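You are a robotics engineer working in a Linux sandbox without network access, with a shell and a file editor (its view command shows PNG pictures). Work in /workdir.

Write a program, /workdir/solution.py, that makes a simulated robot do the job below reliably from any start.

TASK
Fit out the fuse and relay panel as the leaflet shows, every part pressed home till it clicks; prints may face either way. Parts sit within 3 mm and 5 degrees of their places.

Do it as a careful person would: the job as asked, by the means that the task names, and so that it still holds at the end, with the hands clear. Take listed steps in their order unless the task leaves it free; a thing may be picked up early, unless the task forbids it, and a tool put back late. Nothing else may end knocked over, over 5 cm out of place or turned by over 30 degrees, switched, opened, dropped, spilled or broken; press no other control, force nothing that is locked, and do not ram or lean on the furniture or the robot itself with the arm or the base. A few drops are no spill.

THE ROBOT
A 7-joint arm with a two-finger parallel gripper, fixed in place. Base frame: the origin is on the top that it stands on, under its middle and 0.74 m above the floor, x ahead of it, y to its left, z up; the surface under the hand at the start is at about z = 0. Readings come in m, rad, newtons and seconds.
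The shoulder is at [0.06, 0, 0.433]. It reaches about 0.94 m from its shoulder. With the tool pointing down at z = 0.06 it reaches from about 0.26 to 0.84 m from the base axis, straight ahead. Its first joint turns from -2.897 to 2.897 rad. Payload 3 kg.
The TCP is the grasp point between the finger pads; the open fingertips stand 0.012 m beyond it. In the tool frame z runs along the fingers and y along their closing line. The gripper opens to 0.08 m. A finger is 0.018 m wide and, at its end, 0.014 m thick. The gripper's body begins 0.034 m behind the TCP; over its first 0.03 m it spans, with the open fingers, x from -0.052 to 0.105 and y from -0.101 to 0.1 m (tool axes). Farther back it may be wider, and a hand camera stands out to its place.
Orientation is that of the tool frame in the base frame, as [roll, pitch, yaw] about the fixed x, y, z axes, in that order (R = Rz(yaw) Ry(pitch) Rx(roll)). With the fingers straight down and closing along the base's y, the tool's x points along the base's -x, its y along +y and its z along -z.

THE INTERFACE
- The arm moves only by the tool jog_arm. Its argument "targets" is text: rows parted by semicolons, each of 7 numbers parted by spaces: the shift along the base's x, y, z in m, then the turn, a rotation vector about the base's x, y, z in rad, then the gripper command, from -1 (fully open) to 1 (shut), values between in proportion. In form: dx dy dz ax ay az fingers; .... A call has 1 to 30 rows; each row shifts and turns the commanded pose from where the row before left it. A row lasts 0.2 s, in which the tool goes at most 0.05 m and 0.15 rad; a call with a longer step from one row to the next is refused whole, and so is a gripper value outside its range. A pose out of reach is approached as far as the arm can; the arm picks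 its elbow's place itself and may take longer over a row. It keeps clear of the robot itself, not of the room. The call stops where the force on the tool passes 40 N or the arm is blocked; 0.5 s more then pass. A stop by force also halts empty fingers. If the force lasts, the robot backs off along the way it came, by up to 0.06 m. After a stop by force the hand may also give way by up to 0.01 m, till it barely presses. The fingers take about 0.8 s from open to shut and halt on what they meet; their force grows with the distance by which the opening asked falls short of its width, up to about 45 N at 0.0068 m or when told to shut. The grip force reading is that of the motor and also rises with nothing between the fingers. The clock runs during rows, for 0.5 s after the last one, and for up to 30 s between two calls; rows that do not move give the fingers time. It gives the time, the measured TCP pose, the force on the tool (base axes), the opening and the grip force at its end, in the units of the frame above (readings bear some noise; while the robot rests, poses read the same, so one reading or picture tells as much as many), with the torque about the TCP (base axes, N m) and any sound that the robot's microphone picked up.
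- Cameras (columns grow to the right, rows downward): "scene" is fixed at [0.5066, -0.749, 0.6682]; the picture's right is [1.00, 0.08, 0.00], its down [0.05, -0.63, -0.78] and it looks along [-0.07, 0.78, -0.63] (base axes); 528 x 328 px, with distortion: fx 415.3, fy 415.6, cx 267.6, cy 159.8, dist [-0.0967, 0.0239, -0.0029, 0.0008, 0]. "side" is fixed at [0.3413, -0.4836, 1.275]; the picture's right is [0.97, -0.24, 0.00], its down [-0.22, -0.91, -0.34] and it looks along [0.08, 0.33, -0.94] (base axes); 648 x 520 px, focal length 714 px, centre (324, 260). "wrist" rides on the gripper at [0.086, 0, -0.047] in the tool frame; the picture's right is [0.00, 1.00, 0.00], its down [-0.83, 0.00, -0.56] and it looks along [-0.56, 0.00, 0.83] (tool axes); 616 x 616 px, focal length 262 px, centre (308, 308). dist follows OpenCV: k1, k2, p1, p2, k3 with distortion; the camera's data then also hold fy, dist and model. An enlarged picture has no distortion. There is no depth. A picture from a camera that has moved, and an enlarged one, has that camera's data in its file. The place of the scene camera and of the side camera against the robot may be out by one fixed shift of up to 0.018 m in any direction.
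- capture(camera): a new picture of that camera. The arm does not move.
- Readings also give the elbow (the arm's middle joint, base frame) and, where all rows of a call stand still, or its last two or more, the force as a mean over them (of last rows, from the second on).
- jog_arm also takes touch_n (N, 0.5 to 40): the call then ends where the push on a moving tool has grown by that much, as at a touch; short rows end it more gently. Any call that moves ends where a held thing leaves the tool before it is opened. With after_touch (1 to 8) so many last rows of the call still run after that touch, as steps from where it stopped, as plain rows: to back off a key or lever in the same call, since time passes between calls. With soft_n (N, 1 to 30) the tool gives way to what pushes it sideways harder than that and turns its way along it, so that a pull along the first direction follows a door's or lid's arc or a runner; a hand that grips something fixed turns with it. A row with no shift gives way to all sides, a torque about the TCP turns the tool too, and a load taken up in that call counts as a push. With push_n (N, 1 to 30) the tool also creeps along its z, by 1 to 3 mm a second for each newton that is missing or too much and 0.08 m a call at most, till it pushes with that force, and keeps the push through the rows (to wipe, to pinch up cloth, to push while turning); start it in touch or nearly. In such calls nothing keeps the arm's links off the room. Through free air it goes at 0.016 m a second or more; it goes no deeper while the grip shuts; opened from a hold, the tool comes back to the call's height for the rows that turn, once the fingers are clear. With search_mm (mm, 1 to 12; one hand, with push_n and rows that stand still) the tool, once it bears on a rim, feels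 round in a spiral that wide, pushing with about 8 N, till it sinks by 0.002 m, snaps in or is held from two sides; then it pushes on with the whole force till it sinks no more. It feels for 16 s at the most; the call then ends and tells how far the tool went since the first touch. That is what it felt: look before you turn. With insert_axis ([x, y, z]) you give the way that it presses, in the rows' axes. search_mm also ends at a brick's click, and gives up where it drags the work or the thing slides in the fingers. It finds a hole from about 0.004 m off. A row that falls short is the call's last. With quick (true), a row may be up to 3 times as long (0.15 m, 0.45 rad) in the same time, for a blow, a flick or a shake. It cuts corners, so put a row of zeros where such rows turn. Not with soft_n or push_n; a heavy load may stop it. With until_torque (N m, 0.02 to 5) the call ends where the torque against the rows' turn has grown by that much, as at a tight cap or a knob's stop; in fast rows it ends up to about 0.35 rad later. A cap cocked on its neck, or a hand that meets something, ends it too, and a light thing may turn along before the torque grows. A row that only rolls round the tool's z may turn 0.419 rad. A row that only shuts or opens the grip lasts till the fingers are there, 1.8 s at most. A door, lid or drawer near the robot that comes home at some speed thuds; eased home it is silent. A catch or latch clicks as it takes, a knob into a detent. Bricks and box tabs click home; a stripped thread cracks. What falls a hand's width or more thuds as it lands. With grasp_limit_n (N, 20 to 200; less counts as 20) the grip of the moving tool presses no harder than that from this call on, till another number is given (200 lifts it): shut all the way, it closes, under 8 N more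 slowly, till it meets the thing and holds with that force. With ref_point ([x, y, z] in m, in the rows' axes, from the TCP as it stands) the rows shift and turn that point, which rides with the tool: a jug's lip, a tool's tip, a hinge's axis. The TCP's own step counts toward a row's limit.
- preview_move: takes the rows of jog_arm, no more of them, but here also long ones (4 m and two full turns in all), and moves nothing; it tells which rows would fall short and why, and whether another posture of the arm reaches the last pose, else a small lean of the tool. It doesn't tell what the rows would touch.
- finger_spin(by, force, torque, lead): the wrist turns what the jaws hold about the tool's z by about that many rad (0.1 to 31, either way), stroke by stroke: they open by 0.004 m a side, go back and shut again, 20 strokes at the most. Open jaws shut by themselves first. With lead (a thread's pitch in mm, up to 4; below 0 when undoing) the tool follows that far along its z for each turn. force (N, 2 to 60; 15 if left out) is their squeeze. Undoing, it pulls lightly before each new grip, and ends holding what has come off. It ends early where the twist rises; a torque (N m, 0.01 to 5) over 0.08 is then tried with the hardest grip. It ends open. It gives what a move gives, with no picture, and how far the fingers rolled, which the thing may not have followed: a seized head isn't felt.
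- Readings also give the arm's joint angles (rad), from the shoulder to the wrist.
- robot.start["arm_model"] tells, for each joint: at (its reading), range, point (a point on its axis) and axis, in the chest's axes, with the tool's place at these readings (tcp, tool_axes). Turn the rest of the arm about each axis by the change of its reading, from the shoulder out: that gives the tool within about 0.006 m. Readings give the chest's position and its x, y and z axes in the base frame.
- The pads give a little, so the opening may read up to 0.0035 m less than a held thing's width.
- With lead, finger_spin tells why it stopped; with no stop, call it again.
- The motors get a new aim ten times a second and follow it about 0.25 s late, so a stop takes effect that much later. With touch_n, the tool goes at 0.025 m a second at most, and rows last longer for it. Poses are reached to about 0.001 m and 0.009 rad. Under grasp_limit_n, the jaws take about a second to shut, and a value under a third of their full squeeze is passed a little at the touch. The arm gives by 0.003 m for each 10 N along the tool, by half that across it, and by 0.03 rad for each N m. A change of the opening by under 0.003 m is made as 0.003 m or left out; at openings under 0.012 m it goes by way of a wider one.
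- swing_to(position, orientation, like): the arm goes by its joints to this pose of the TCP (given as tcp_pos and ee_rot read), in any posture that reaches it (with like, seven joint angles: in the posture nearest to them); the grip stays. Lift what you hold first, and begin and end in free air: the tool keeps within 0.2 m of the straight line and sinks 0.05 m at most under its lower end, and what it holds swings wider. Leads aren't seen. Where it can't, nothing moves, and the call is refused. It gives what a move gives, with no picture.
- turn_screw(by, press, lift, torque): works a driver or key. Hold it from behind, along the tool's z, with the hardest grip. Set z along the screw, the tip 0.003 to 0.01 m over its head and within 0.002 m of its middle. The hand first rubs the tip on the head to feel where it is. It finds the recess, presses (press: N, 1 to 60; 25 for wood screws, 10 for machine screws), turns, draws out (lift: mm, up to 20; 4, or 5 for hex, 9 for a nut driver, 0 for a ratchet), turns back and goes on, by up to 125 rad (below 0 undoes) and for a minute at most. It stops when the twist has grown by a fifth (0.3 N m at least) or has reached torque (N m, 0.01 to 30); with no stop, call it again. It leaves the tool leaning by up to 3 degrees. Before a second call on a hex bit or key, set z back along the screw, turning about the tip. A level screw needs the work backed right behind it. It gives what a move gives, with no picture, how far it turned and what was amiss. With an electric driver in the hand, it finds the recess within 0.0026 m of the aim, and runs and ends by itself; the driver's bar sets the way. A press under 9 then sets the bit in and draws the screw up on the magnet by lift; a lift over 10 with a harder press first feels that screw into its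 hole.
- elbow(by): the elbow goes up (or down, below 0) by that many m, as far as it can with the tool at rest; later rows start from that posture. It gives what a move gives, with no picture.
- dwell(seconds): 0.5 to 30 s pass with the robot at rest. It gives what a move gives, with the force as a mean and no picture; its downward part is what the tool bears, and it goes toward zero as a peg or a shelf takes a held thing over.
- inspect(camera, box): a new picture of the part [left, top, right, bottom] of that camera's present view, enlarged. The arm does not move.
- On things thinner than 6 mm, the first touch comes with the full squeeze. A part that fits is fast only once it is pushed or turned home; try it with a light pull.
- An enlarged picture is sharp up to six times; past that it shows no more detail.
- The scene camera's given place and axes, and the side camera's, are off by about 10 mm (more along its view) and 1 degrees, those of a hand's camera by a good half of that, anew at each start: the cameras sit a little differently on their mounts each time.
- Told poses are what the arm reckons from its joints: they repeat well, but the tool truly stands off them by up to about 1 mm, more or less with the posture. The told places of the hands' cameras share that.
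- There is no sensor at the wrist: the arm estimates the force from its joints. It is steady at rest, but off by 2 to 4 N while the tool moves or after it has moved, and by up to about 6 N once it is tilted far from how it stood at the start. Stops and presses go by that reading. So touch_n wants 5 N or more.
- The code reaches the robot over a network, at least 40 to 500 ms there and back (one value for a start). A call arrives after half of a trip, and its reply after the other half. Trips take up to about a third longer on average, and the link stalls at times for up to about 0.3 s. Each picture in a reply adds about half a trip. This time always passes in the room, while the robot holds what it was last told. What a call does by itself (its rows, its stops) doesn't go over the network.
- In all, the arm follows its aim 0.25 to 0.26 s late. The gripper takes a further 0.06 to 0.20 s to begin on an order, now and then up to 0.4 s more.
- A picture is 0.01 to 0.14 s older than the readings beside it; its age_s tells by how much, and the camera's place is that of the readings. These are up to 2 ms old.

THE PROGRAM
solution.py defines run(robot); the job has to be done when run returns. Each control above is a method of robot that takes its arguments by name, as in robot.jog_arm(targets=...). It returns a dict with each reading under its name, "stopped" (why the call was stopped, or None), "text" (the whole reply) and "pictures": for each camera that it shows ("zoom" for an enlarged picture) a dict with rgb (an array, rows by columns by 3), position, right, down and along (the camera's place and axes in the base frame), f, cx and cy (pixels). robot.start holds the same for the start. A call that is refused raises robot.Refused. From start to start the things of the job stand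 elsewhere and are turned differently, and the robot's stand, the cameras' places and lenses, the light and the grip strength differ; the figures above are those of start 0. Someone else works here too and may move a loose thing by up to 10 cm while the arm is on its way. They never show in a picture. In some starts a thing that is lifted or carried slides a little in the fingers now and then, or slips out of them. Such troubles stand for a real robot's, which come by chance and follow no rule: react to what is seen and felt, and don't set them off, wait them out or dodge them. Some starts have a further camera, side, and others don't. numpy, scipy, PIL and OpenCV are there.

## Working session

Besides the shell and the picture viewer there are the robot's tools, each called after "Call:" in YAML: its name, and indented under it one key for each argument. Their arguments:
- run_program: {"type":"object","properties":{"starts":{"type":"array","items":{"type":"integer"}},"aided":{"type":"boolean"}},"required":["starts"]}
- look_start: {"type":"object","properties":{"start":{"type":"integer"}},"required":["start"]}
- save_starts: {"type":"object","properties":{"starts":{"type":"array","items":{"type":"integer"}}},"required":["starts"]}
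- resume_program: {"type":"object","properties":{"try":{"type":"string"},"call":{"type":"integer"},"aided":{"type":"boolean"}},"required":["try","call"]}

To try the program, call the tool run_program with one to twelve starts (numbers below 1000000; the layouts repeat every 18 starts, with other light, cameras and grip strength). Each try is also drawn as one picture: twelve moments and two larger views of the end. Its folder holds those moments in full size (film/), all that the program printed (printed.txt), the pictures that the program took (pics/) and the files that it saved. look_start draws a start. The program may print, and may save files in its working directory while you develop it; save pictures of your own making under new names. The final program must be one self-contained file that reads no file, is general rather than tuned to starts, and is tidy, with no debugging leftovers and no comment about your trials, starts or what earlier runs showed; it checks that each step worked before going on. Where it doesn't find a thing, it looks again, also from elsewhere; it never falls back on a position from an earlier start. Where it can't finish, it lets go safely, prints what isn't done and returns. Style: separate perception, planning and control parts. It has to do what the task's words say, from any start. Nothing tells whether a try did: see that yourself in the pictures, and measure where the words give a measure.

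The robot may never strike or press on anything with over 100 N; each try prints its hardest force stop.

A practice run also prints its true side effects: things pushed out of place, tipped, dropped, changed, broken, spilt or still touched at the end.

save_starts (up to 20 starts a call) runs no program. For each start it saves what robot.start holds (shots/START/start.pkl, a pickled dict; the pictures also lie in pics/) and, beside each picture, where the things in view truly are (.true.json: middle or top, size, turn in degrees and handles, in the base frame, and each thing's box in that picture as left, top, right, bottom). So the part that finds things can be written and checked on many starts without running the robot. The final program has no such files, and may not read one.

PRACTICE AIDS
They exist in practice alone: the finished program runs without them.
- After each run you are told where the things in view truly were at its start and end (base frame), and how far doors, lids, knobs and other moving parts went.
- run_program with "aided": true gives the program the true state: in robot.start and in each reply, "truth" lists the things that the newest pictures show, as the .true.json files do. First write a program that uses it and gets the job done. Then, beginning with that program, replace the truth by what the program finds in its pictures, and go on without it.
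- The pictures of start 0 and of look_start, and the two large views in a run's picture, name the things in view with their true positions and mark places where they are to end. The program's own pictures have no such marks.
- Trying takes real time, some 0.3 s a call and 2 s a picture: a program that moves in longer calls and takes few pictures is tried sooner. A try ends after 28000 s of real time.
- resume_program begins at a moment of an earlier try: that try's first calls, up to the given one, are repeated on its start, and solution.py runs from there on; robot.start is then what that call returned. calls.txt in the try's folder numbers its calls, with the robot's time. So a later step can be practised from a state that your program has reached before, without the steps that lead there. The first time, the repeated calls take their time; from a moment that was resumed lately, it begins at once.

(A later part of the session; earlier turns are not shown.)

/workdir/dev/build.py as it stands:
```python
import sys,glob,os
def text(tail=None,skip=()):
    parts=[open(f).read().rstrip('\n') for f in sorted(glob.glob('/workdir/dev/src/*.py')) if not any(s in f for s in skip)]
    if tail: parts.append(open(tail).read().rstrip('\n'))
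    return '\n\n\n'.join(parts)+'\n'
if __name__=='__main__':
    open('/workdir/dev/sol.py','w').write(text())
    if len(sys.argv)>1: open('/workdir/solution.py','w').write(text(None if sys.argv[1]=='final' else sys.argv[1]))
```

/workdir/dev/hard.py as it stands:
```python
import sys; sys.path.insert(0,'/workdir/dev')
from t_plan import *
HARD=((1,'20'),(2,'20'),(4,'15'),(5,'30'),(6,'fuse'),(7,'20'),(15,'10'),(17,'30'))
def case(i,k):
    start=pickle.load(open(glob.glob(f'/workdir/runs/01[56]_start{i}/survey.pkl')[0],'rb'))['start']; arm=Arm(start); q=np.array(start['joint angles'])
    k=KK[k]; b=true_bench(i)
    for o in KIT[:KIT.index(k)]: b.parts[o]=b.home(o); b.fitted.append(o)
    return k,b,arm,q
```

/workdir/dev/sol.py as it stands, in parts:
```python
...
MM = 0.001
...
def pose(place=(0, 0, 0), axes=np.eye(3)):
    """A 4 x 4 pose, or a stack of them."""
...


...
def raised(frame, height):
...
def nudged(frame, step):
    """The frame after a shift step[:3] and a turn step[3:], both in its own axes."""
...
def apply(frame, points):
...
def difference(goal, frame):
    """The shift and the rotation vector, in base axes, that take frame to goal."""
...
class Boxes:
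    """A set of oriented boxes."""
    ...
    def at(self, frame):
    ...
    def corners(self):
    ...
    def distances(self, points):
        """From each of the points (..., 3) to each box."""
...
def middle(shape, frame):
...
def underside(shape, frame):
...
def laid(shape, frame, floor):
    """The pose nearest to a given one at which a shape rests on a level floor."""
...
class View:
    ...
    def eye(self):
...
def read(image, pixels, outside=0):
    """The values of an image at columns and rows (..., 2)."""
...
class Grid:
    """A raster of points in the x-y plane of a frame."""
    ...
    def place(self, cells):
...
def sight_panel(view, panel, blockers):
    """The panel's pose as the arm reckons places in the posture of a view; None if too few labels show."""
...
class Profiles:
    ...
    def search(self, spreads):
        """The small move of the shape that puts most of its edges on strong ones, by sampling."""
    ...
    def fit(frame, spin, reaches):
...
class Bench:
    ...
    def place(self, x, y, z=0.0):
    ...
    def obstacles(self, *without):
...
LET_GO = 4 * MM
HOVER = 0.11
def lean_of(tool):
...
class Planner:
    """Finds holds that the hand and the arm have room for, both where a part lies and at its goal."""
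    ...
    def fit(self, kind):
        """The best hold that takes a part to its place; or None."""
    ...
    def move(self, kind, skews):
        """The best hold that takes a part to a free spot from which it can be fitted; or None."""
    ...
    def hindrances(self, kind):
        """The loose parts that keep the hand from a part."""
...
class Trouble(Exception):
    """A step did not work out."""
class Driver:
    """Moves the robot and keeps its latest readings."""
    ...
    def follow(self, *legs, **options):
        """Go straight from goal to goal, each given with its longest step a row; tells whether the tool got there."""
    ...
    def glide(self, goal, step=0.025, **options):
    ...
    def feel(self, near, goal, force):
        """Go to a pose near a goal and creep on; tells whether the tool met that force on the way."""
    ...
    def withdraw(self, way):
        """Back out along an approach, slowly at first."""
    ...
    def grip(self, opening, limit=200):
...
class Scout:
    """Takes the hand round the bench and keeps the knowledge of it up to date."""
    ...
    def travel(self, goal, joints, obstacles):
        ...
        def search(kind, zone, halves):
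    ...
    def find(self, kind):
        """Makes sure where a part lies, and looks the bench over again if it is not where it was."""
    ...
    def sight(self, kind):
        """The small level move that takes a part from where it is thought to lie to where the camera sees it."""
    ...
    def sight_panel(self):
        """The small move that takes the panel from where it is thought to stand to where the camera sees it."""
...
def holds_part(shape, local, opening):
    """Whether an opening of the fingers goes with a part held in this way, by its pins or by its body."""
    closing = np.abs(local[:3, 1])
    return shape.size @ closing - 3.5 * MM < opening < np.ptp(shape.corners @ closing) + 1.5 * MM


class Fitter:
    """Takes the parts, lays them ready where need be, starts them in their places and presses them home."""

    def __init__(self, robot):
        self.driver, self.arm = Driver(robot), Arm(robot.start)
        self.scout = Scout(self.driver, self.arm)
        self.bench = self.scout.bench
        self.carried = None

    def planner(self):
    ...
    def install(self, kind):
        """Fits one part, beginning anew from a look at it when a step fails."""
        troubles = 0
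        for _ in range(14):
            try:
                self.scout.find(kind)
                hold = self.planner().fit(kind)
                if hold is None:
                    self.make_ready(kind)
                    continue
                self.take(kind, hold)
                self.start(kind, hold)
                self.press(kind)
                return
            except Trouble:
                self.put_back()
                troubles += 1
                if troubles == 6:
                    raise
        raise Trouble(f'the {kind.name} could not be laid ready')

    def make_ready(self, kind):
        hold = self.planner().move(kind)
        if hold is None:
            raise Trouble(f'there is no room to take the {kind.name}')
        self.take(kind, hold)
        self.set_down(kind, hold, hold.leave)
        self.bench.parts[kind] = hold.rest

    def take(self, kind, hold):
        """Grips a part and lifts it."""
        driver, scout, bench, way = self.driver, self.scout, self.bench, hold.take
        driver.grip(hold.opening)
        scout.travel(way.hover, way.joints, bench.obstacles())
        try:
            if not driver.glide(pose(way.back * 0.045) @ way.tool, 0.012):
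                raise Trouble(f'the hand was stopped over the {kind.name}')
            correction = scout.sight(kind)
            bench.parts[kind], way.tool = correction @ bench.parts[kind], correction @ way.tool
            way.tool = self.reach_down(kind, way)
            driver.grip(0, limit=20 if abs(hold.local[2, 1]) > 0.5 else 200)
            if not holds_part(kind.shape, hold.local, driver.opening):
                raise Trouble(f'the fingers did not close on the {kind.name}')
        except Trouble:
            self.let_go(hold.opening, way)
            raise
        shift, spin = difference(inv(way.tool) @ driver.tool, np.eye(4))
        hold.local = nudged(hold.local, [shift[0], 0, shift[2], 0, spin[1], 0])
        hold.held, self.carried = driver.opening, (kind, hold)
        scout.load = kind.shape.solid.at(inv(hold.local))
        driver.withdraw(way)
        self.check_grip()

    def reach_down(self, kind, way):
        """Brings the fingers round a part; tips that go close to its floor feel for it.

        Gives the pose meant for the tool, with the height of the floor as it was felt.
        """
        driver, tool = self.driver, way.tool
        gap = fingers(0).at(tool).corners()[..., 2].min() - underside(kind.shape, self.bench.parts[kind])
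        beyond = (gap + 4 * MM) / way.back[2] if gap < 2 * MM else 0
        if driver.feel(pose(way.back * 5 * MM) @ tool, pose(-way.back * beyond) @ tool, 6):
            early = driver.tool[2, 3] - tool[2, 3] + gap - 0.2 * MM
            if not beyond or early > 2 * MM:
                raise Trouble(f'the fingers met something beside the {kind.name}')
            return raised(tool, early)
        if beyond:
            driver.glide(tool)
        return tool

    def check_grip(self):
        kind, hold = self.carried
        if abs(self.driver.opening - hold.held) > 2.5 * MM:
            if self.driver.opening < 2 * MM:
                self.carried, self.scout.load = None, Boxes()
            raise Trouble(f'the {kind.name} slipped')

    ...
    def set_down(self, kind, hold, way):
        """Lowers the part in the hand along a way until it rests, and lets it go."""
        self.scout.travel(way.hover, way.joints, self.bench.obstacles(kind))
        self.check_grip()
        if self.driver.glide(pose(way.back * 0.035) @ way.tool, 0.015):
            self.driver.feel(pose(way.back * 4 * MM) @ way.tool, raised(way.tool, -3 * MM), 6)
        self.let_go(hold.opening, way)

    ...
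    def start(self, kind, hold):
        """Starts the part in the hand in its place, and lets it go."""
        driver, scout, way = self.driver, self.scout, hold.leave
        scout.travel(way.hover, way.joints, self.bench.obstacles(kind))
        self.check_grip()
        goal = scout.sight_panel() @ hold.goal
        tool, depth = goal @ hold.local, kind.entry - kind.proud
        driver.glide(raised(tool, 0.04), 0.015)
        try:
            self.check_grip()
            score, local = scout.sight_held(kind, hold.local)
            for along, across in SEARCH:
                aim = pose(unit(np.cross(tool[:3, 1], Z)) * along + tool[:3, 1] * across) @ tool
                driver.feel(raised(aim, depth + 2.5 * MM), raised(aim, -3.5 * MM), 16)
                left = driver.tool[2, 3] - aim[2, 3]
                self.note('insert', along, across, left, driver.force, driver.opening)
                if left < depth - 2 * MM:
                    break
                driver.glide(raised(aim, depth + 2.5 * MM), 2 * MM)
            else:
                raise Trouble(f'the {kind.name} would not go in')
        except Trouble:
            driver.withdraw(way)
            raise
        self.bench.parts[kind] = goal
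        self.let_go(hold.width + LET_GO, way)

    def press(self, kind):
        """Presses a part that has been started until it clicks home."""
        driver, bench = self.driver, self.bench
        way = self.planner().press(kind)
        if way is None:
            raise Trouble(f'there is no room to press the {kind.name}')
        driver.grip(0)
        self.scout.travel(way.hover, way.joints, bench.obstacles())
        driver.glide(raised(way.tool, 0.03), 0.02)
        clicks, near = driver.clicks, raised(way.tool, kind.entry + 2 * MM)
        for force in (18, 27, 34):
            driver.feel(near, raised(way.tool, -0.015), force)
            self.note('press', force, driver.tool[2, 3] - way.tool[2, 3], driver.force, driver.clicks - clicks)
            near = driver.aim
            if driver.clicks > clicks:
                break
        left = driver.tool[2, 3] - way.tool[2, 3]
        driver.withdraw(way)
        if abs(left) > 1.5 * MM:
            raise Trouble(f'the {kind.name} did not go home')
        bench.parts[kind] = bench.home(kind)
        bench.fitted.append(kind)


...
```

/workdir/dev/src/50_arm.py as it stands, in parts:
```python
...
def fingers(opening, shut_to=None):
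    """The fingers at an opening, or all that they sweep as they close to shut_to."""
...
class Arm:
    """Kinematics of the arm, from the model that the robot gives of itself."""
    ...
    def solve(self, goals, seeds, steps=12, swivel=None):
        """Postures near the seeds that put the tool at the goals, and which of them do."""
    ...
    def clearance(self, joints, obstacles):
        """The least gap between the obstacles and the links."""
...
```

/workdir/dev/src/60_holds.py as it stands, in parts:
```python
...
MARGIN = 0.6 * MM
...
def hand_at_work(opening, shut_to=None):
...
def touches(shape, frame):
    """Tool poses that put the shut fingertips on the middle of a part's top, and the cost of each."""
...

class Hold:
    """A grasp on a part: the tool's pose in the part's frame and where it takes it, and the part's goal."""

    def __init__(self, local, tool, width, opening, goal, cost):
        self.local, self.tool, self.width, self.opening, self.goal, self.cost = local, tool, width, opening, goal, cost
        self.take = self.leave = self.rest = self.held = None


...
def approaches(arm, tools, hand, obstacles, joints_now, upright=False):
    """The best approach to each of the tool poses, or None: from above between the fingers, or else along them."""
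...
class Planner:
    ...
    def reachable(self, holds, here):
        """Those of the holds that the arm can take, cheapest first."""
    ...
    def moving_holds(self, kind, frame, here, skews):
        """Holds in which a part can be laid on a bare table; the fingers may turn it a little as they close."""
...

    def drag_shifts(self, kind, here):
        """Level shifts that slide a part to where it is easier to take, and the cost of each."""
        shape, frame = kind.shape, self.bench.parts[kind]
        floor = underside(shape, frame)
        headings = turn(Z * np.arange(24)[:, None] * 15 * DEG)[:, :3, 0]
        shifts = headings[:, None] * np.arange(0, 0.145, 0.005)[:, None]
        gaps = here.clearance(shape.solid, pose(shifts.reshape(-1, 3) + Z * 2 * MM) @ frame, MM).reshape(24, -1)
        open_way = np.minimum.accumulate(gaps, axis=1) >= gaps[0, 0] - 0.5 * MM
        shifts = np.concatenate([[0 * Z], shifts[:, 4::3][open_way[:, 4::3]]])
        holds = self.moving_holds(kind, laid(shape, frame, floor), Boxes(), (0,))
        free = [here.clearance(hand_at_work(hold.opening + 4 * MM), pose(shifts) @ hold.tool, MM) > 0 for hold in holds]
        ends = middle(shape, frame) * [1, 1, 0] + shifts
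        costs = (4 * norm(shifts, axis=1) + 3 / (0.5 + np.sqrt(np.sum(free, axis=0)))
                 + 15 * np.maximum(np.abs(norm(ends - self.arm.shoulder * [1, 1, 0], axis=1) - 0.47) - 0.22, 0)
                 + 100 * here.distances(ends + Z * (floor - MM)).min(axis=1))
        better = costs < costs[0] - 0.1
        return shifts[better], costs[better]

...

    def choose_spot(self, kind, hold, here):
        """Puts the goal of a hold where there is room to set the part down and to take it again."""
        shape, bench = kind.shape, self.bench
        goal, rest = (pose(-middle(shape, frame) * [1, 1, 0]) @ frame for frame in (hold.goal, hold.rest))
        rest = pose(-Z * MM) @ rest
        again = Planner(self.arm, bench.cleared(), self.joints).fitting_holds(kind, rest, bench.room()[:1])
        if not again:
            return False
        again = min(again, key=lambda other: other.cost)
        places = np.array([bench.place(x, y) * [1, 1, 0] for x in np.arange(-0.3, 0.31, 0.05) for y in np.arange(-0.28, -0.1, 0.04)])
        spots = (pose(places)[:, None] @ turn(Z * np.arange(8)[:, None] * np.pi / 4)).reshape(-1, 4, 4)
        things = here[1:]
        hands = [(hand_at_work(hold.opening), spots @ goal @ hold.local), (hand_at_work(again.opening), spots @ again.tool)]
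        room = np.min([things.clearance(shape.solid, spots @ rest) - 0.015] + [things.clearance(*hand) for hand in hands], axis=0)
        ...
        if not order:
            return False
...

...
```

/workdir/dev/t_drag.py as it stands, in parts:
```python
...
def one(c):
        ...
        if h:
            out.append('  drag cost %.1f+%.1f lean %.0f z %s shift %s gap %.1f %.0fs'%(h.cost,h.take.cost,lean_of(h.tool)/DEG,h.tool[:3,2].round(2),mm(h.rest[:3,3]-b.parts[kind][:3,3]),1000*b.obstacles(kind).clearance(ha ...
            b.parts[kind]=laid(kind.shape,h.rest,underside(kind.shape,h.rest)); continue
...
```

```bash
cd /workdir/dev && python3 - <<'E'
import re
p='src/60_holds.py'; s=open(p).read()
a=s.index("    def drag_shifts(self"); b=s.index("    def choose_spot(self")
s=s[:a]+'''    def awkwardness(self, kind, shifts, here):
        """How hard a part would be to take after each of some level shifts."""
        shape, frame = kind.shape, self.bench.parts[kind]
        floor, ends = underside(shape, frame), middle(shape, frame) * [1, 1, 0] + shifts
        holds = self.moving_holds(kind, laid(shape, frame, floor), Boxes(), (0,))
        free = [here.clearance(hand_at_work(hold.opening + 8 * MM), pose(shifts) @ hold.tool, MM) > 0 for hold in holds]
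        reach = np.abs(norm(ends[:, :2] - self.arm.shoulder[:2], axis=1) - 0.47)
        outside = norm(np.maximum(np.abs(apply(inv(self.bench.panel), ends)[:, :2]) - [0.38, 0.24], 0), axis=1)
        return (3 / (0.5 + np.sqrt(np.sum(free, axis=0))) + 15 * np.maximum(reach - 0.22, 0) + 30 * outside
                + 100 * here.distances(ends + Z * (floor - MM)).min(axis=1))

    def drag(self, kind):
        """The best way to slide a part under the shut fingertips to where it is easier to take; or None."""
        frame, here, hand = self.bench.parts[kind], self.bench.obstacles(kind), hand_at_work(0)
        tools, costs = touches(kind.shape, frame)
        gaps = here.clearance(hand, tools, 4 * MM)
        holds = self.reachable([Hold(inv(frame) @ tool, tool, 0, 0, None, cost - 200 * gap)
                                for tool, cost, gap in zip(tools, costs, gaps) if gap > MARGIN], here)
        grid = Grid(np.eye(4), 0.3, 0.3, 0.01)
        shifts, start = grid.points.reshape(-1, 3), grid.points[..., 0].size // 2
        room = here.clearance(kind.shape.solid, pose(shifts + Z * 2 * MM) @ frame, 1.5 * MM)
        free = room > room[start] - 0.5 * MM
        awkward = np.full(len(shifts), np.inf)
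        awkward[free] = self.awkwardness(kind, shifts[free], here)
        for hold in holds[:4] + holds[4::len(holds) // 12 + 1]:
            passable = free & (here.clearance(hand, pose(shifts) @ hold.tool, MM) > MARGIN)
            lengths = path_lengths(passable.reshape(grid.points.shape[:2]), tuple(grid.middle))
            totals = awkward + 3 * grid.step * lengths.ravel()
            if totals.min() > totals[start] - 0.1:
                continue
            hold.slide = grid.place(descent(lengths, totals.argmin())[::-1, ::-1])
            way = pose(hold.slide) @ hold.tool
            joints, reached = self.arm.solve(way, np.tile(hold.take.joints, (len(way), 1)))
            if reached.all() and self.arm.clearance(joints, here).min() > 0.008:
                hold.leave, = approaches(self.arm, way[-1:], hand, here, joints[-1])
                hold.rest = pose(hold.slide[-1]) @ frame
                if hold.leave:
                    return hold
        return None

'''+s[b:]
s=s.replace('''class Hold:
''','''def path_lengths(free, start):
    """How far each free cell of a raster is from a start, in cells; those at the edge of the free room count double."""
    lengths, toll = np.full(free.shape, np.inf), ~ndimage.binary_erosion(free, np.ones((3, 3)))
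    for _ in range(2 * len(free)):
        lengths[start] = 0
        onward = ndimage.grey_erosion(lengths, structure=-np.hypot(*np.mgrid[-1:2, -1:2]), mode='nearest') + toll
        lengths = np.where(free, np.minimum(lengths, onward), np.inf)
    return lengths


def descent(lengths, end):
    """The rows and columns of the shortest path back to the start, from the cell with a flat index."""
    padded, path = np.pad(lengths, 1, constant_values=np.inf), [np.array(np.unravel_index(end, lengths.shape))]
    while lengths[tuple(path[-1])] > 0:
        row, column = path[-1]
        around = padded[row:row + 3, column:column + 3] + 0.99 * np.hypot(*np.mgrid[-1:2, -1:2])
        path.append(path[-1] + np.unravel_index(around.argmin(), (3, 3)) - 1)
    return np.array(path)


class Hold:
''',1).replace("self.take = self.leave = self.rest = self.held = None","self.take = self.leave = self.rest = self.slide = self.held = None")
open(p,'w').write(s)
E
python3 build.py; sed -i 's/mm(h.rest\[:3,3\]-b.parts\[kind\]\[:3,3\])/(mm(h.slide[::max(len(h.slide)\/\/5,1),:2]).tolist(),mm(h.slide[-1]))/' t_drag.py; OMP_NUM_THREADS=1 timeout 500 python3 t_drag.py
```

```text
== (1, '20')
  drag cost -0.2+0.2 lean 46 z [-0.66 -0.29 -0.69] shift ([[0.0, 0.0], [0.0, 10.0], [0.0, 20.0], [0.0, 30.0], [0.0, 40.0], [0.0, 50.0]], array([ 0., 50.,  0.])) gap 4.3 2s[1.09 0.36 0.03 2.56 0.58 0.98 0.18]
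  FIT
== (2, '20')
  hindrances ['fuse cover', 'ignition unit'] 2s
   shift fuse cover width 33
  hindrances ['ignition unit'] 2s
   shift ignition unit width 46
  move cost 3.9 lean 0  0s
== (4, '15')
  drag cost -0.4+0.8 lean 36 z [ 0.58  0.06 -0.81] shift ([[0.0, 0.0], [-30.0, 0.0], [-60.0, 0.0], [-90.0, 0.0], [-120.0, 30.0], [-150.0, 60.0]], array([-160.,   60.,    0.])) gap 4.4 3s[ 0.14  1.16 -0.02  1.27 -0.03  0.08 -3.08]
  FIT
== (5, '30')
  move cost 4.3 lean 42  0s
== (6, 'fuse')
  drag cost -0.8+0.1 lean 0 z [ 0.  0. -1.] shift ([[0.0, 0.0], [-10.0, 20.0], [-30.0, 40.0], [-50.0, 60.0], [-70.0, 70.0], [-90.0, 90.0]], array([-100.,  100.,    0.])) gap 9.5 1s[0.01 0.46 0.   2.31 0.   0.37 0.01]
  FIT
== (7, '20')
  drag cost -0.2+0.6 lean 46 z [-0.15 -0.7  -0.69] shift ([[0.0, 0.0], [-10.0, 20.0], [-10.0, 40.0], [-10.0, 60.0], [-10.0, 80.0], [-10.0, 100.0], [-10.0, 120.0]], array([-10., 130.,   0.])) gap 4.4 2s[ 1.25  0.56  0.01  2.34 -0.09  1.04 -0.02]
  FIT
== (15, '10')
  drag cost -0.5+0.4 lean 27 z [ 0.41  0.18 -0.89] shift ([[0.0, 0.0], [-10.0, 0.0], [-20.0, 0.0], [-30.0, 0.0], [-40.0, 0.0], [-50.0, 0.0], [-60.0, 0.0], [-70.0, -10.0]], array([-70., -10.,   0.])) gap 4.4 3s[ 0.48  1.13 -0.01  1.25 -0.05  0.29  0.1 ]
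  move cost 1.7 lean 0  1s
== (17, '30')
  drag cost -0.3+0.1 lean 42 z [-0.14 -0.65 -0.74] shift ([[0.0, 0.0], [0.0, 10.0], [0.0, 20.0], [0.0, 30.0], [0.0, 40.0], [0.0, 50.0], [0.0, 60.0], [0.0, 70.0], [0.0, 80.0]], array([ 0., 80.,  0.])) gap 4.4 1s[1.58 0.34 0.15 2.62 0.26 0.89 0.14]
  FIT
```

```bash
cd /workdir/dev && cat > src/80_handling.py <<'E'
# ======================================================================================
# Control: handling the parts
# ======================================================================================

def holds_part(shape, local, opening):
    """Whether an opening of the fingers goes with a part held in this way, by its pins or by its body."""
    closing = np.abs(local[:3, 1])
    return shape.size @ closing - 3.5 * MM < opening < np.ptp(shape.corners @ closing) + 1.5 * MM


class Fitter:
    """Takes the parts, lays them ready where need be, starts them in their places and presses them home."""

    def __init__(self, robot):
        self.driver, self.arm = Driver(robot), Arm(robot.start)
        self.scout = Scout(self.driver, self.arm)
        self.bench = self.scout.bench
        self.carried = None

    def planner(self):
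        return Planner(self.arm, self.bench, self.driver.joints)

    def install(self, kind):
        """Fits one part, beginning anew from a look at it whenever a step fails."""
        self.bench.shunned, failures = [], 0
        for _ in range(20):
            self.scout.find(kind)
            try:
                hold = self.planner().fit(kind) if len(self.bench.shunned) < 3 else None
                if hold is None:
                    self.make_ready(kind)
                    continue
                self.take(kind, hold)
                clicks = self.driver.clicks
                self.start(kind, hold, fussy=failures < 2)
                self.press(kind, clicks)
                return
            except Trouble:
                self.put_back()
                failures += 1
                if failures == 10:
                    raise
                if failures % 5 == 0:
                    self.scout.doubt(kind)
        raise Trouble(f'the {kind.name} could not be laid ready')

    def make_ready(self, kind):
        """Takes a part to where it can be fitted from, or else clears away one that is in the way."""
        if self.shift(kind, (0, 15)):
            return
        for other in self.planner().hindrances(kind):
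            self.scout.find(other)
            if self.shift(other, (0, 15, 30)):
                return
        if not self.shift(kind, (30, 45)):
            raise Trouble(f'there is no room to take the {kind.name}')

    def shift(self, kind, skews):
        """Carries or slides a part to a better spot; tells whether there was a way to."""
        planner = self.planner()
        hold = min(filter(None, [planner.move(kind, skews)]), default=None) or planner.drag(kind)
        if hold is None:
            return False
        if hold.slide is None:
            self.take(kind, hold)
            self.set_down(kind, hold, hold.leave)
        else:
            self.slide(kind, hold)
        self.bench.parts[kind], self.bench.shunned = hold.rest, []
        return True

    def come_over(self, kind, hold):
        """Brings the hand over a part, and corrects the hold by a last look at it."""
        driver, scout, bench, way = self.driver, self.scout, self.bench, hold.take
        bench.shunned.append(way.tool)
        driver.grip(hold.opening)
        scout.travel(way.hover, way.joints, bench.obstacles())
        try:
            if not driver.glide(pose(way.back * 0.045) @ way.tool, 0.012):
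                raise Trouble(f'the hand was stopped over the {kind.name}')
            correction = scout.sight(kind)
        except Trouble:
            driver.withdraw(way)
            raise
        bench.parts[kind] = correction @ bench.parts[kind]
        return correction

    def slide(self, kind, hold):
        """Presses the shut fingertips on a part and draws it along."""
        driver, way = self.driver, hold.take
        place = middle(kind.shape, self.bench.parts[kind])
        tool = pose(apply(self.come_over(kind, hold), place[None])[0] - place) @ way.tool
        if not driver.feel(pose(way.back * 6 * MM) @ tool, raised(tool, -4 * MM), 6):
            driver.withdraw(way)
            raise Trouble(f'the fingers did not meet the {kind.name}')
        pressed = raised(driver.aim, -2 * MM)
        if not driver.follow(*[(pose(shift) @ pressed, 5.1 * MM) for shift in hold.slide]):
            driver.glide(pose(way.back * HOVER) @ driver.aim, 0.01)
            raise Trouble(f'the hand was stopped as it drew the {kind.name}')
        driver.withdraw(hold.leave)

    def take(self, kind, hold):
        """Grips a part and lifts it."""
        driver, way = self.driver, hold.take
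        way.tool = self.come_over(kind, hold) @ way.tool
        try:
            way.tool = self.reach_down(kind, way)
            driver.grip(0, limit=20 if abs(hold.local[2, 1]) > 0.5 else 200)
            if not holds_part(kind.shape, hold.local, driver.opening):
                raise Trouble(f'the fingers did not close on the {kind.name}')
        except Trouble:
            self.let_go(hold.opening, way)
            raise
        shift, spin = difference(inv(way.tool) @ driver.tool, np.eye(4))
        hold.local = nudged(hold.local, [shift[0], 0, shift[2], 0, spin[1], 0])
        hold.held, self.carried = driver.opening, (kind, hold)
        self.scout.load = kind.shape.solid.at(inv(hold.local))
        driver.withdraw(way)
        self.check_grip()

    def reach_down(self, kind, way):
        """Brings the fingers round a part; tips that go close to its floor feel for it.

        Gives the pose meant for the tool, with the height of the floor as it was felt.
        """
        driver, tool = self.driver, way.tool
        gap = fingers(0).at(tool).corners()[..., 2].min() - underside(kind.shape, self.bench.parts[kind])
        beyond = (gap + 4 * MM) / way.back[2] if gap < 2 * MM else 0
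        if driver.feel(pose(way.back * 5 * MM) @ tool, pose(-way.back * beyond) @ tool, 6):
            rounding = 0.35 * MM * abs(np.sin(2 * lean_of(tool)))
            early = driver.tool[2, 3] - tool[2, 3] + gap + rounding
            if not beyond or early > 2.5 * MM:
                raise Trouble(f'the fingers met something beside the {kind.name}')
            return raised(tool, early)
        if beyond:
            driver.glide(tool)
        return tool

    def check_grip(self):
        kind, hold = self.carried
        if abs(self.driver.opening - hold.held) > 2.5 * MM:
            raise Trouble(f'the {kind.name} slipped')

    def put_back(self):
        """Lays what the hand still holds where it was taken; what has fallen out of it is to be sought anew."""
        for _ in range(3):
            if self.carried is None:
                return
            kind, hold = self.carried
            self.driver.glide(self.driver.aim)
            hold.held = self.driver.opening
            if hold.held < 2 * MM:
                self.carried, self.scout.load = None, Boxes()
                self.scout.lose(kind)
            else:
                with contextlib.suppress(Trouble):
                    self.set_down(kind, hold, hold.take)

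    def set_down(self, kind, hold, way):
        """Lowers the part in the hand along a way until it rests, and lets it go."""
        self.scout.travel(way.hover, way.joints, self.bench.obstacles(kind))
        self.check_grip()
        if self.driver.glide(pose(way.back * 0.035) @ way.tool, 0.015):
            self.driver.feel(pose(way.back * 4 * MM) @ way.tool, raised(way.tool, -3 * MM), 6)
        self.let_go(hold.opening, way)

    def let_go(self, opening, way):
        self.driver.grip(opening)
        self.carried, self.scout.load = None, Boxes()
        self.driver.withdraw(way)

    def start(self, kind, hold, fussy):
        """Starts the part in the hand in its place, and lets it go; if fussy, not one that seems to have slid."""
        driver, scout, way = self.driver, self.scout, hold.leave
        scout.travel(way.hover, way.joints, self.bench.obstacles(kind))
        self.check_grip()
        goal = scout.sight_panel() @ hold.goal
        try:
            if not driver.glide(raised(goal @ hold.local, 0.04), 0.015):
                raise Trouble('the hand was stopped over the panel')
            self.check_grip()
            if fussy and scout.has_slid(kind, hold.local):
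                raise Trouble(f'the {kind.name} slid in the fingers')
            self.enter(kind, goal @ hold.local)
        except Trouble:
            driver.withdraw(way)
            raise
        self.bench.parts[kind] = goal
        self.let_go(hold.width + LET_GO, way)

    def enter(self, kind, tool):
        """Pushes the part in the hand down into its socket, feeling round for it where it bears on the rim."""
        driver, depth = self.driver, kind.entry - kind.proud

        def left():
            return driver.tool[2, 3] - tool[2, 3]

        driver.feel(raised(tool, depth + 2.5 * MM), raised(tool, -3.5 * MM), 16)
        for attempt in range(4):
            self.check_grip()
            if left() < min(2.2 * MM, depth - 2 * MM):
                return
            if attempt == 3 or left() > depth + 4 * MM:
                break
            driver.search(2.5 + 0.5 * attempt)
            driver.feel(driver.aim, raised(driver.aim, -3.5 * MM - left()), 16)
        raise Trouble(f'the {kind.name} would not go in')

    def press(self, kind, clicks):
        """Presses a part that has been started until it is home; clicks tells how many were heard before that.

        The arm gives like a spring, so the depth that it is sent to sets the force.
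        """
        driver, bench = self.driver, self.bench
        way = self.planner().press(kind)
        if way is None:
            raise Trouble(f'there is no room to press the {kind.name}')
        driver.grip(0)
        self.scout.travel(way.hover, way.joints, bench.obstacles())
        driver.glide(raised(way.tool, 0.03), 0.02)
        near, home = raised(way.tool, kind.entry + 2 * MM), False
        for depth in np.array([6, 8, 10, 10, 9, 8]) * MM:
            stopped = driver.feel(near, raised(way.tool, -(5 * MM if driver.clicks > clicks else depth)), 36)
            near, left = driver.aim, driver.tool[2, 3] - way.tool[2, 3]
            home = not stopped and -3 * MM < left < (2 * MM if driver.clicks > clicks else MM * (depth > 9 * MM) - 1)
            if home or left < -3 * MM or left > kind.entry + 3 * MM:
                break
        driver.withdraw(way)
        if not home:
            raise Trouble(f'the {kind.name} did not go home')
        bench.parts[kind] = bench.home(kind)
        bench.fitted.append(kind)

    def stand_clear(self):
        self.put_back()
        self.driver.glide(raised(self.driver.aim, max(0.25 - self.driver.tool[2, 3], 0)))
E
grep -n "press\|insert" /workdir/runs/019_start0/log.txt /workdir/runs/019_start12/log.txt | grep -v TROUB | cut -c30-140 | head -90
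```

```text
txt:14:[ 323   32] #101  insert [0. 0.] left 0.4 [ 0.3 -2.2 14.9] 17.9
txt:16:[ 348   32] #109  press 18 left 1.2 [ 1.3 -2.   2.3] clicks 1
txt:25:[ 433   33] #135  insert [0. 0.] left 3.8 [ 0.5 -2.9  2.5] 17.9
txt:26:[ 442   33] #137  insert [1. 0.] left 4.1 [-0.4 -2.7  1.4] 17.9
txt:27:[ 450   33] #139  insert [-1.  0.] left 4.0 [ 0.2 -2.8  0.4] 17.9
txt:28:[ 457   33] #141  insert [0. 1.] left 3.8 [ 1.8 -2.2  3.4] 17.9
txt:29:[ 465   33] #143  insert [ 0. -1.] left 3.9 [ 1.  -1.3  1.2] 17.9
txt:30:[ 473   33] #145  insert [2. 0.] left 4.0 [ 1.2 -3.2  1.6] 17.9
txt:31:[ 480   33] #147  insert [-2.  0.] left 4.1 [-1.3 -0.8  1.5] 17.9
txt:40:[ 611   34] #184  insert [0. 0.] left 0.5 [-1.9 -3.3 14.4] 17.9
txt:42:[ 634   34] #192  press 18 left 0.9 [-0.4 -1.4  0.9] clicks 1
txt:57:[ 811   37] #244  insert [0. 0.] left -0.7 [ 0.4 -1.4  1.3] 18.2
txt:66:[ 832   37] #252  press 18 left 1.0 [-0.2 -1.8  3. ] clicks 1
txt:113:[ 971   40] #295  insert [0. 0.] left 0.5 [-0.5  0.7 12.4] 17.9
txt:120:[ 991   40] #301  press 18 left 0.9 [ 0.4 -2.3  2.5] clicks 1
txt:172:[1148   42] #349  insert [0. 0.] left -0.5 [-3.6 -0.8 12.5] 18.2
txt:179:[1167   42] #355  press 18 left 1.0 [ 1.9 -2.3  2.3] clicks 1
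txt:206:[1243   44] #379  insert [0. 0.] left -0.5 [-4.2  0.   9.8] 17.9
txt:213:[1264   44] #385  press 18 left 0.8 [ 0.2 -0.5  2.4] clicks 1
txt:240:[1348   45] #409  insert [0. 0.] left -0.7 [-2.8 -1.6  8.6] 32.0
txt:247:[1365   45] #415  press 18 left 0.1 [ 0.6 -2.7  0.9] clicks 1
txt:299:[1519   48] #463  insert [0. 0.] left 3.2 [-0.2 -0.4  1.4] 23.4
txt:306:[1537   48] #469  press 18 left -0.5 [-1.2 -3.3  2.3] clicks 1
txt:354:[1677   52] #513  insert [0. 0.] left -0.5 [ 0.6 -1.1 11.4] 22.7
txt:362:[1696   52] #520  press 18 left 3.5 [ 0.2 -2.6  0.7] clicks 1
txt:406:[1821   55] #560  insert [0. 0.] left 6.0 [-0.4 -3.3  1.6] 19.2
txt:409:[1828   55] #562  insert [1. 0.] left 2.3 [ 0.3 -1.5  2. ] 19.2
txt:416:[1838   55] #568  press 18 left 6.0 [ 0.8 -2.9  1.4] clicks 0
txt:418:[1842   55] #569  press 27 left 6.1 [ 0.1 -3.8  2.2] clicks 0
txt:420:[1847   55] #570  press 34 left 6.0 [-0.3 -3.1  1.7] clicks 0
txt:471:[1983   58] #617  insert [0. 0.] left 0.2 [ 1.9 -2.6  9.7] 19.5
txt:481:[2005   59] #626  press 18 left -0.4 [ 0.3 -3.2  1.5] clicks 1
txt:527:[2117   62] #668  insert [0. 0.] left -0.5 [-0.6 -3.4  7.7] 25.3
txt:534:[2133   62] #674  press 18 left -0.4 [ 0.6 -2.  -0.3] clicks 1
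txt:584:[2264   66] #720  insert [0. 0.] left 2.6 [-1.3 -3.5  0.4] 45.4
txt:592:[2284   66] #727  press 18 left 1.0 [ 0.1 -2.3  3.7] clicks 0
txt:594:[2290   66] #728  press 27 left -0.3 [ 0.7 -2.3  0.4] clicks 1
txt:684:[2560   77] #842  insert [0. 0.] left -1.1 [-0.4 -3.2  7.7] 17.0
txt:692:[2579   77] #849  press 18 left -0.3 [ 0.3 -1.3  0.9] clicks 1
txt:719:[2650   79] #873  insert [0. 0.] left -0.6 [-3.2 -1.1  8.4] 15.7
txt:726:[2664   79] #879  press 18 left -0.9 [ 1.2 -2.   1.8] clicks 1
.txt:14:[ 286   32] #106  insert [0. 0.] left 0.0 [-1.8  1.4 10.9] 18.2
.txt:16:[ 305   32] #114  press 18 left 1.3 [-0.3 -0.5  4.5] clicks 1
.txt:30:[ 430   35] #162  insert [0. 0.] left 0.4 [-1.3 -0.1 10.9] 18.2
.txt:32:[ 452   35] #170  press 18 left 1.3 [-0.4 -0.5  2.4] clicks 1
.txt:46:[ 575   38] #216  insert [0. 0.] left 0.1 [-2.4  0.1 12.1] 18.2
.txt:48:[ 597   38] #224  press 18 left 1.5 [-1.9  0.2  3.4] clicks 1
.txt:67:[ 745   42] #283  insert [0. 0.] left 0.6 [-3.2  1.9 12.7] 18.2
.txt:69:[ 768   42] #291  press 18 left 1.1 [-0.9 -0.4  2.3] clicks 1
.txt:91:[ 894   45] #339  insert [0. 0.] left 0.3 [-2.8  1.5 14.2] 18.2
.txt:98:[ 911   45] #345  press 18 left 1.2 [0.  0.1 1.6] clicks 1
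.txt:150:[1044   48] #393  insert [0. 0.] left -0.0 [-2.8  3.2 14.6] 18.2
.txt:157:[1062   48] #399  press 18 left 1.3 [ 0.3 -0.6  2.5] clicks 1
.txt:205:[1178   50] #443  insert [0. 0.] left 0.6 [-3.8  3.3 14.5] 18.2
.txt:212:[1197   50] #449  press 18 left 1.1 [-0.7 -1.3  2.7] clicks 1
.txt:239:[1267   52] #473  insert [0. 0.] left -0.6 [-2.   1.5 13.6] 32.7
.txt:246:[1285   52] #479  press 18 left 0.4 [-2.8  0.8  2.9] clicks 1
.txt:296:[1410   55] #525  insert [0. 0.] left 4.0 [-4.4 -0.5  2.1] 23.6
.txt:299:[1417   55] #527  insert [1. 0.] left -0.5 [-3.8 -1.   9.5] 23.6
.txt:307:[1435   55] #534  press 18 left 3.4 [-1.1  0.   0.3] clicks 0
.txt:309:[1440   55] #535  press 27 left 0.0 [-1.3  0.5  2.3] clicks 1
.txt:357:[1555   58] #579  insert [0. 0.] left 4.1 [-4.4 -0.5  3.3] 22.8
.txt:360:[1563   58] #581  insert [1. 0.] left -0.7 [-0.9 -0.5 10.1] 22.8
.txt:368:[1580   58] #588  press 18 left 3.2 [-0.9 -0.4  0.6] clicks 0
.txt:370:[1585   58] #589  press 27 left 0.0 [-1.7 -0.4  2.5] clicks 1
.txt:418:[1707   62] #633  insert [0. 0.] left 4.5 [-1.1 -1.1  3.2] 25.5
.txt:421:[1714   62] #635  insert [1. 0.] left 4.6 [-1.6 -0.5  3.6] 25.5
.txt:424:[1721   62] #637  insert [-1.  0.] left 4.6 [-2.1  0.   2.8] 25.5
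.txt:427:[1728   62] #639  insert [0. 1.] left 4.4 [-1.9 -1.2  2.8] 25.5
.txt:430:[1735   62] #641  insert [ 0. -1.] left 4.6 [-2.  -1.5  2.5] 25.5
.txt:433:[1743   62] #643  insert [2. 0.] left 5.3 [-0.8 -0.2  2.6] 25.5
.txt:436:[1749   62] #645  insert [-2.  0.] left 5.5 [-1.9 -0.1  2.8] 25.5
.txt:470:[1832   63] #676  insert [0. 0.] left -0.8 [-1.9  2.6  9.7] 25.5
.txt:477:[1846   63] #682  press 18 left 0.2 [-1.5  0.6  1.6] clicks 1
.txt:525:[1957   67] #726  insert [0. 0.] left 3.8 [-0.4  1.   2.1] 45.6
.txt:528:[1963   67] #728  insert [1. 0.] left 3.7 [-1.1 -0.1  1.2] 45.6
.txt:531:[1969   67] #730  insert [-1.  0.] left 4.2 [0.1 0.7 1.8] 45.6
.txt:534:[1974   67] #732  insert [0. 1.] left -3.2 [ 0.  -0.3  1.1] 45.6
.txt:542:[1990   67] #739  press 18 left 0.4 [-2.4  0.8  0.5] clicks 1
.txt:593:[2094   70] #786  insert [0. 0.] left 3.9 [-2.1 -0.1  1.4] 17.1
.txt:596:[2098   70] #788  insert [1. 0.] left 5.5 [-0.7  0.   1.1] 17.1
.txt:599:[2104   70] #790  insert [-1.  0.] left -0.7 [0.3 0.3 7. ] 17.1
.txt:607:[2119   70] #797  press 18 left 0.2 [-1.4  0.6  1. ] clicks 1
.txt:656:[2216   73] #842  insert [0. 0.] left 1.4 [-1.4  1.6  6. ] 16.0
.txt:663:[2233   73] #848  press 18 left -0.4 [-2.9  0.9  2.1] clicks 1
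```

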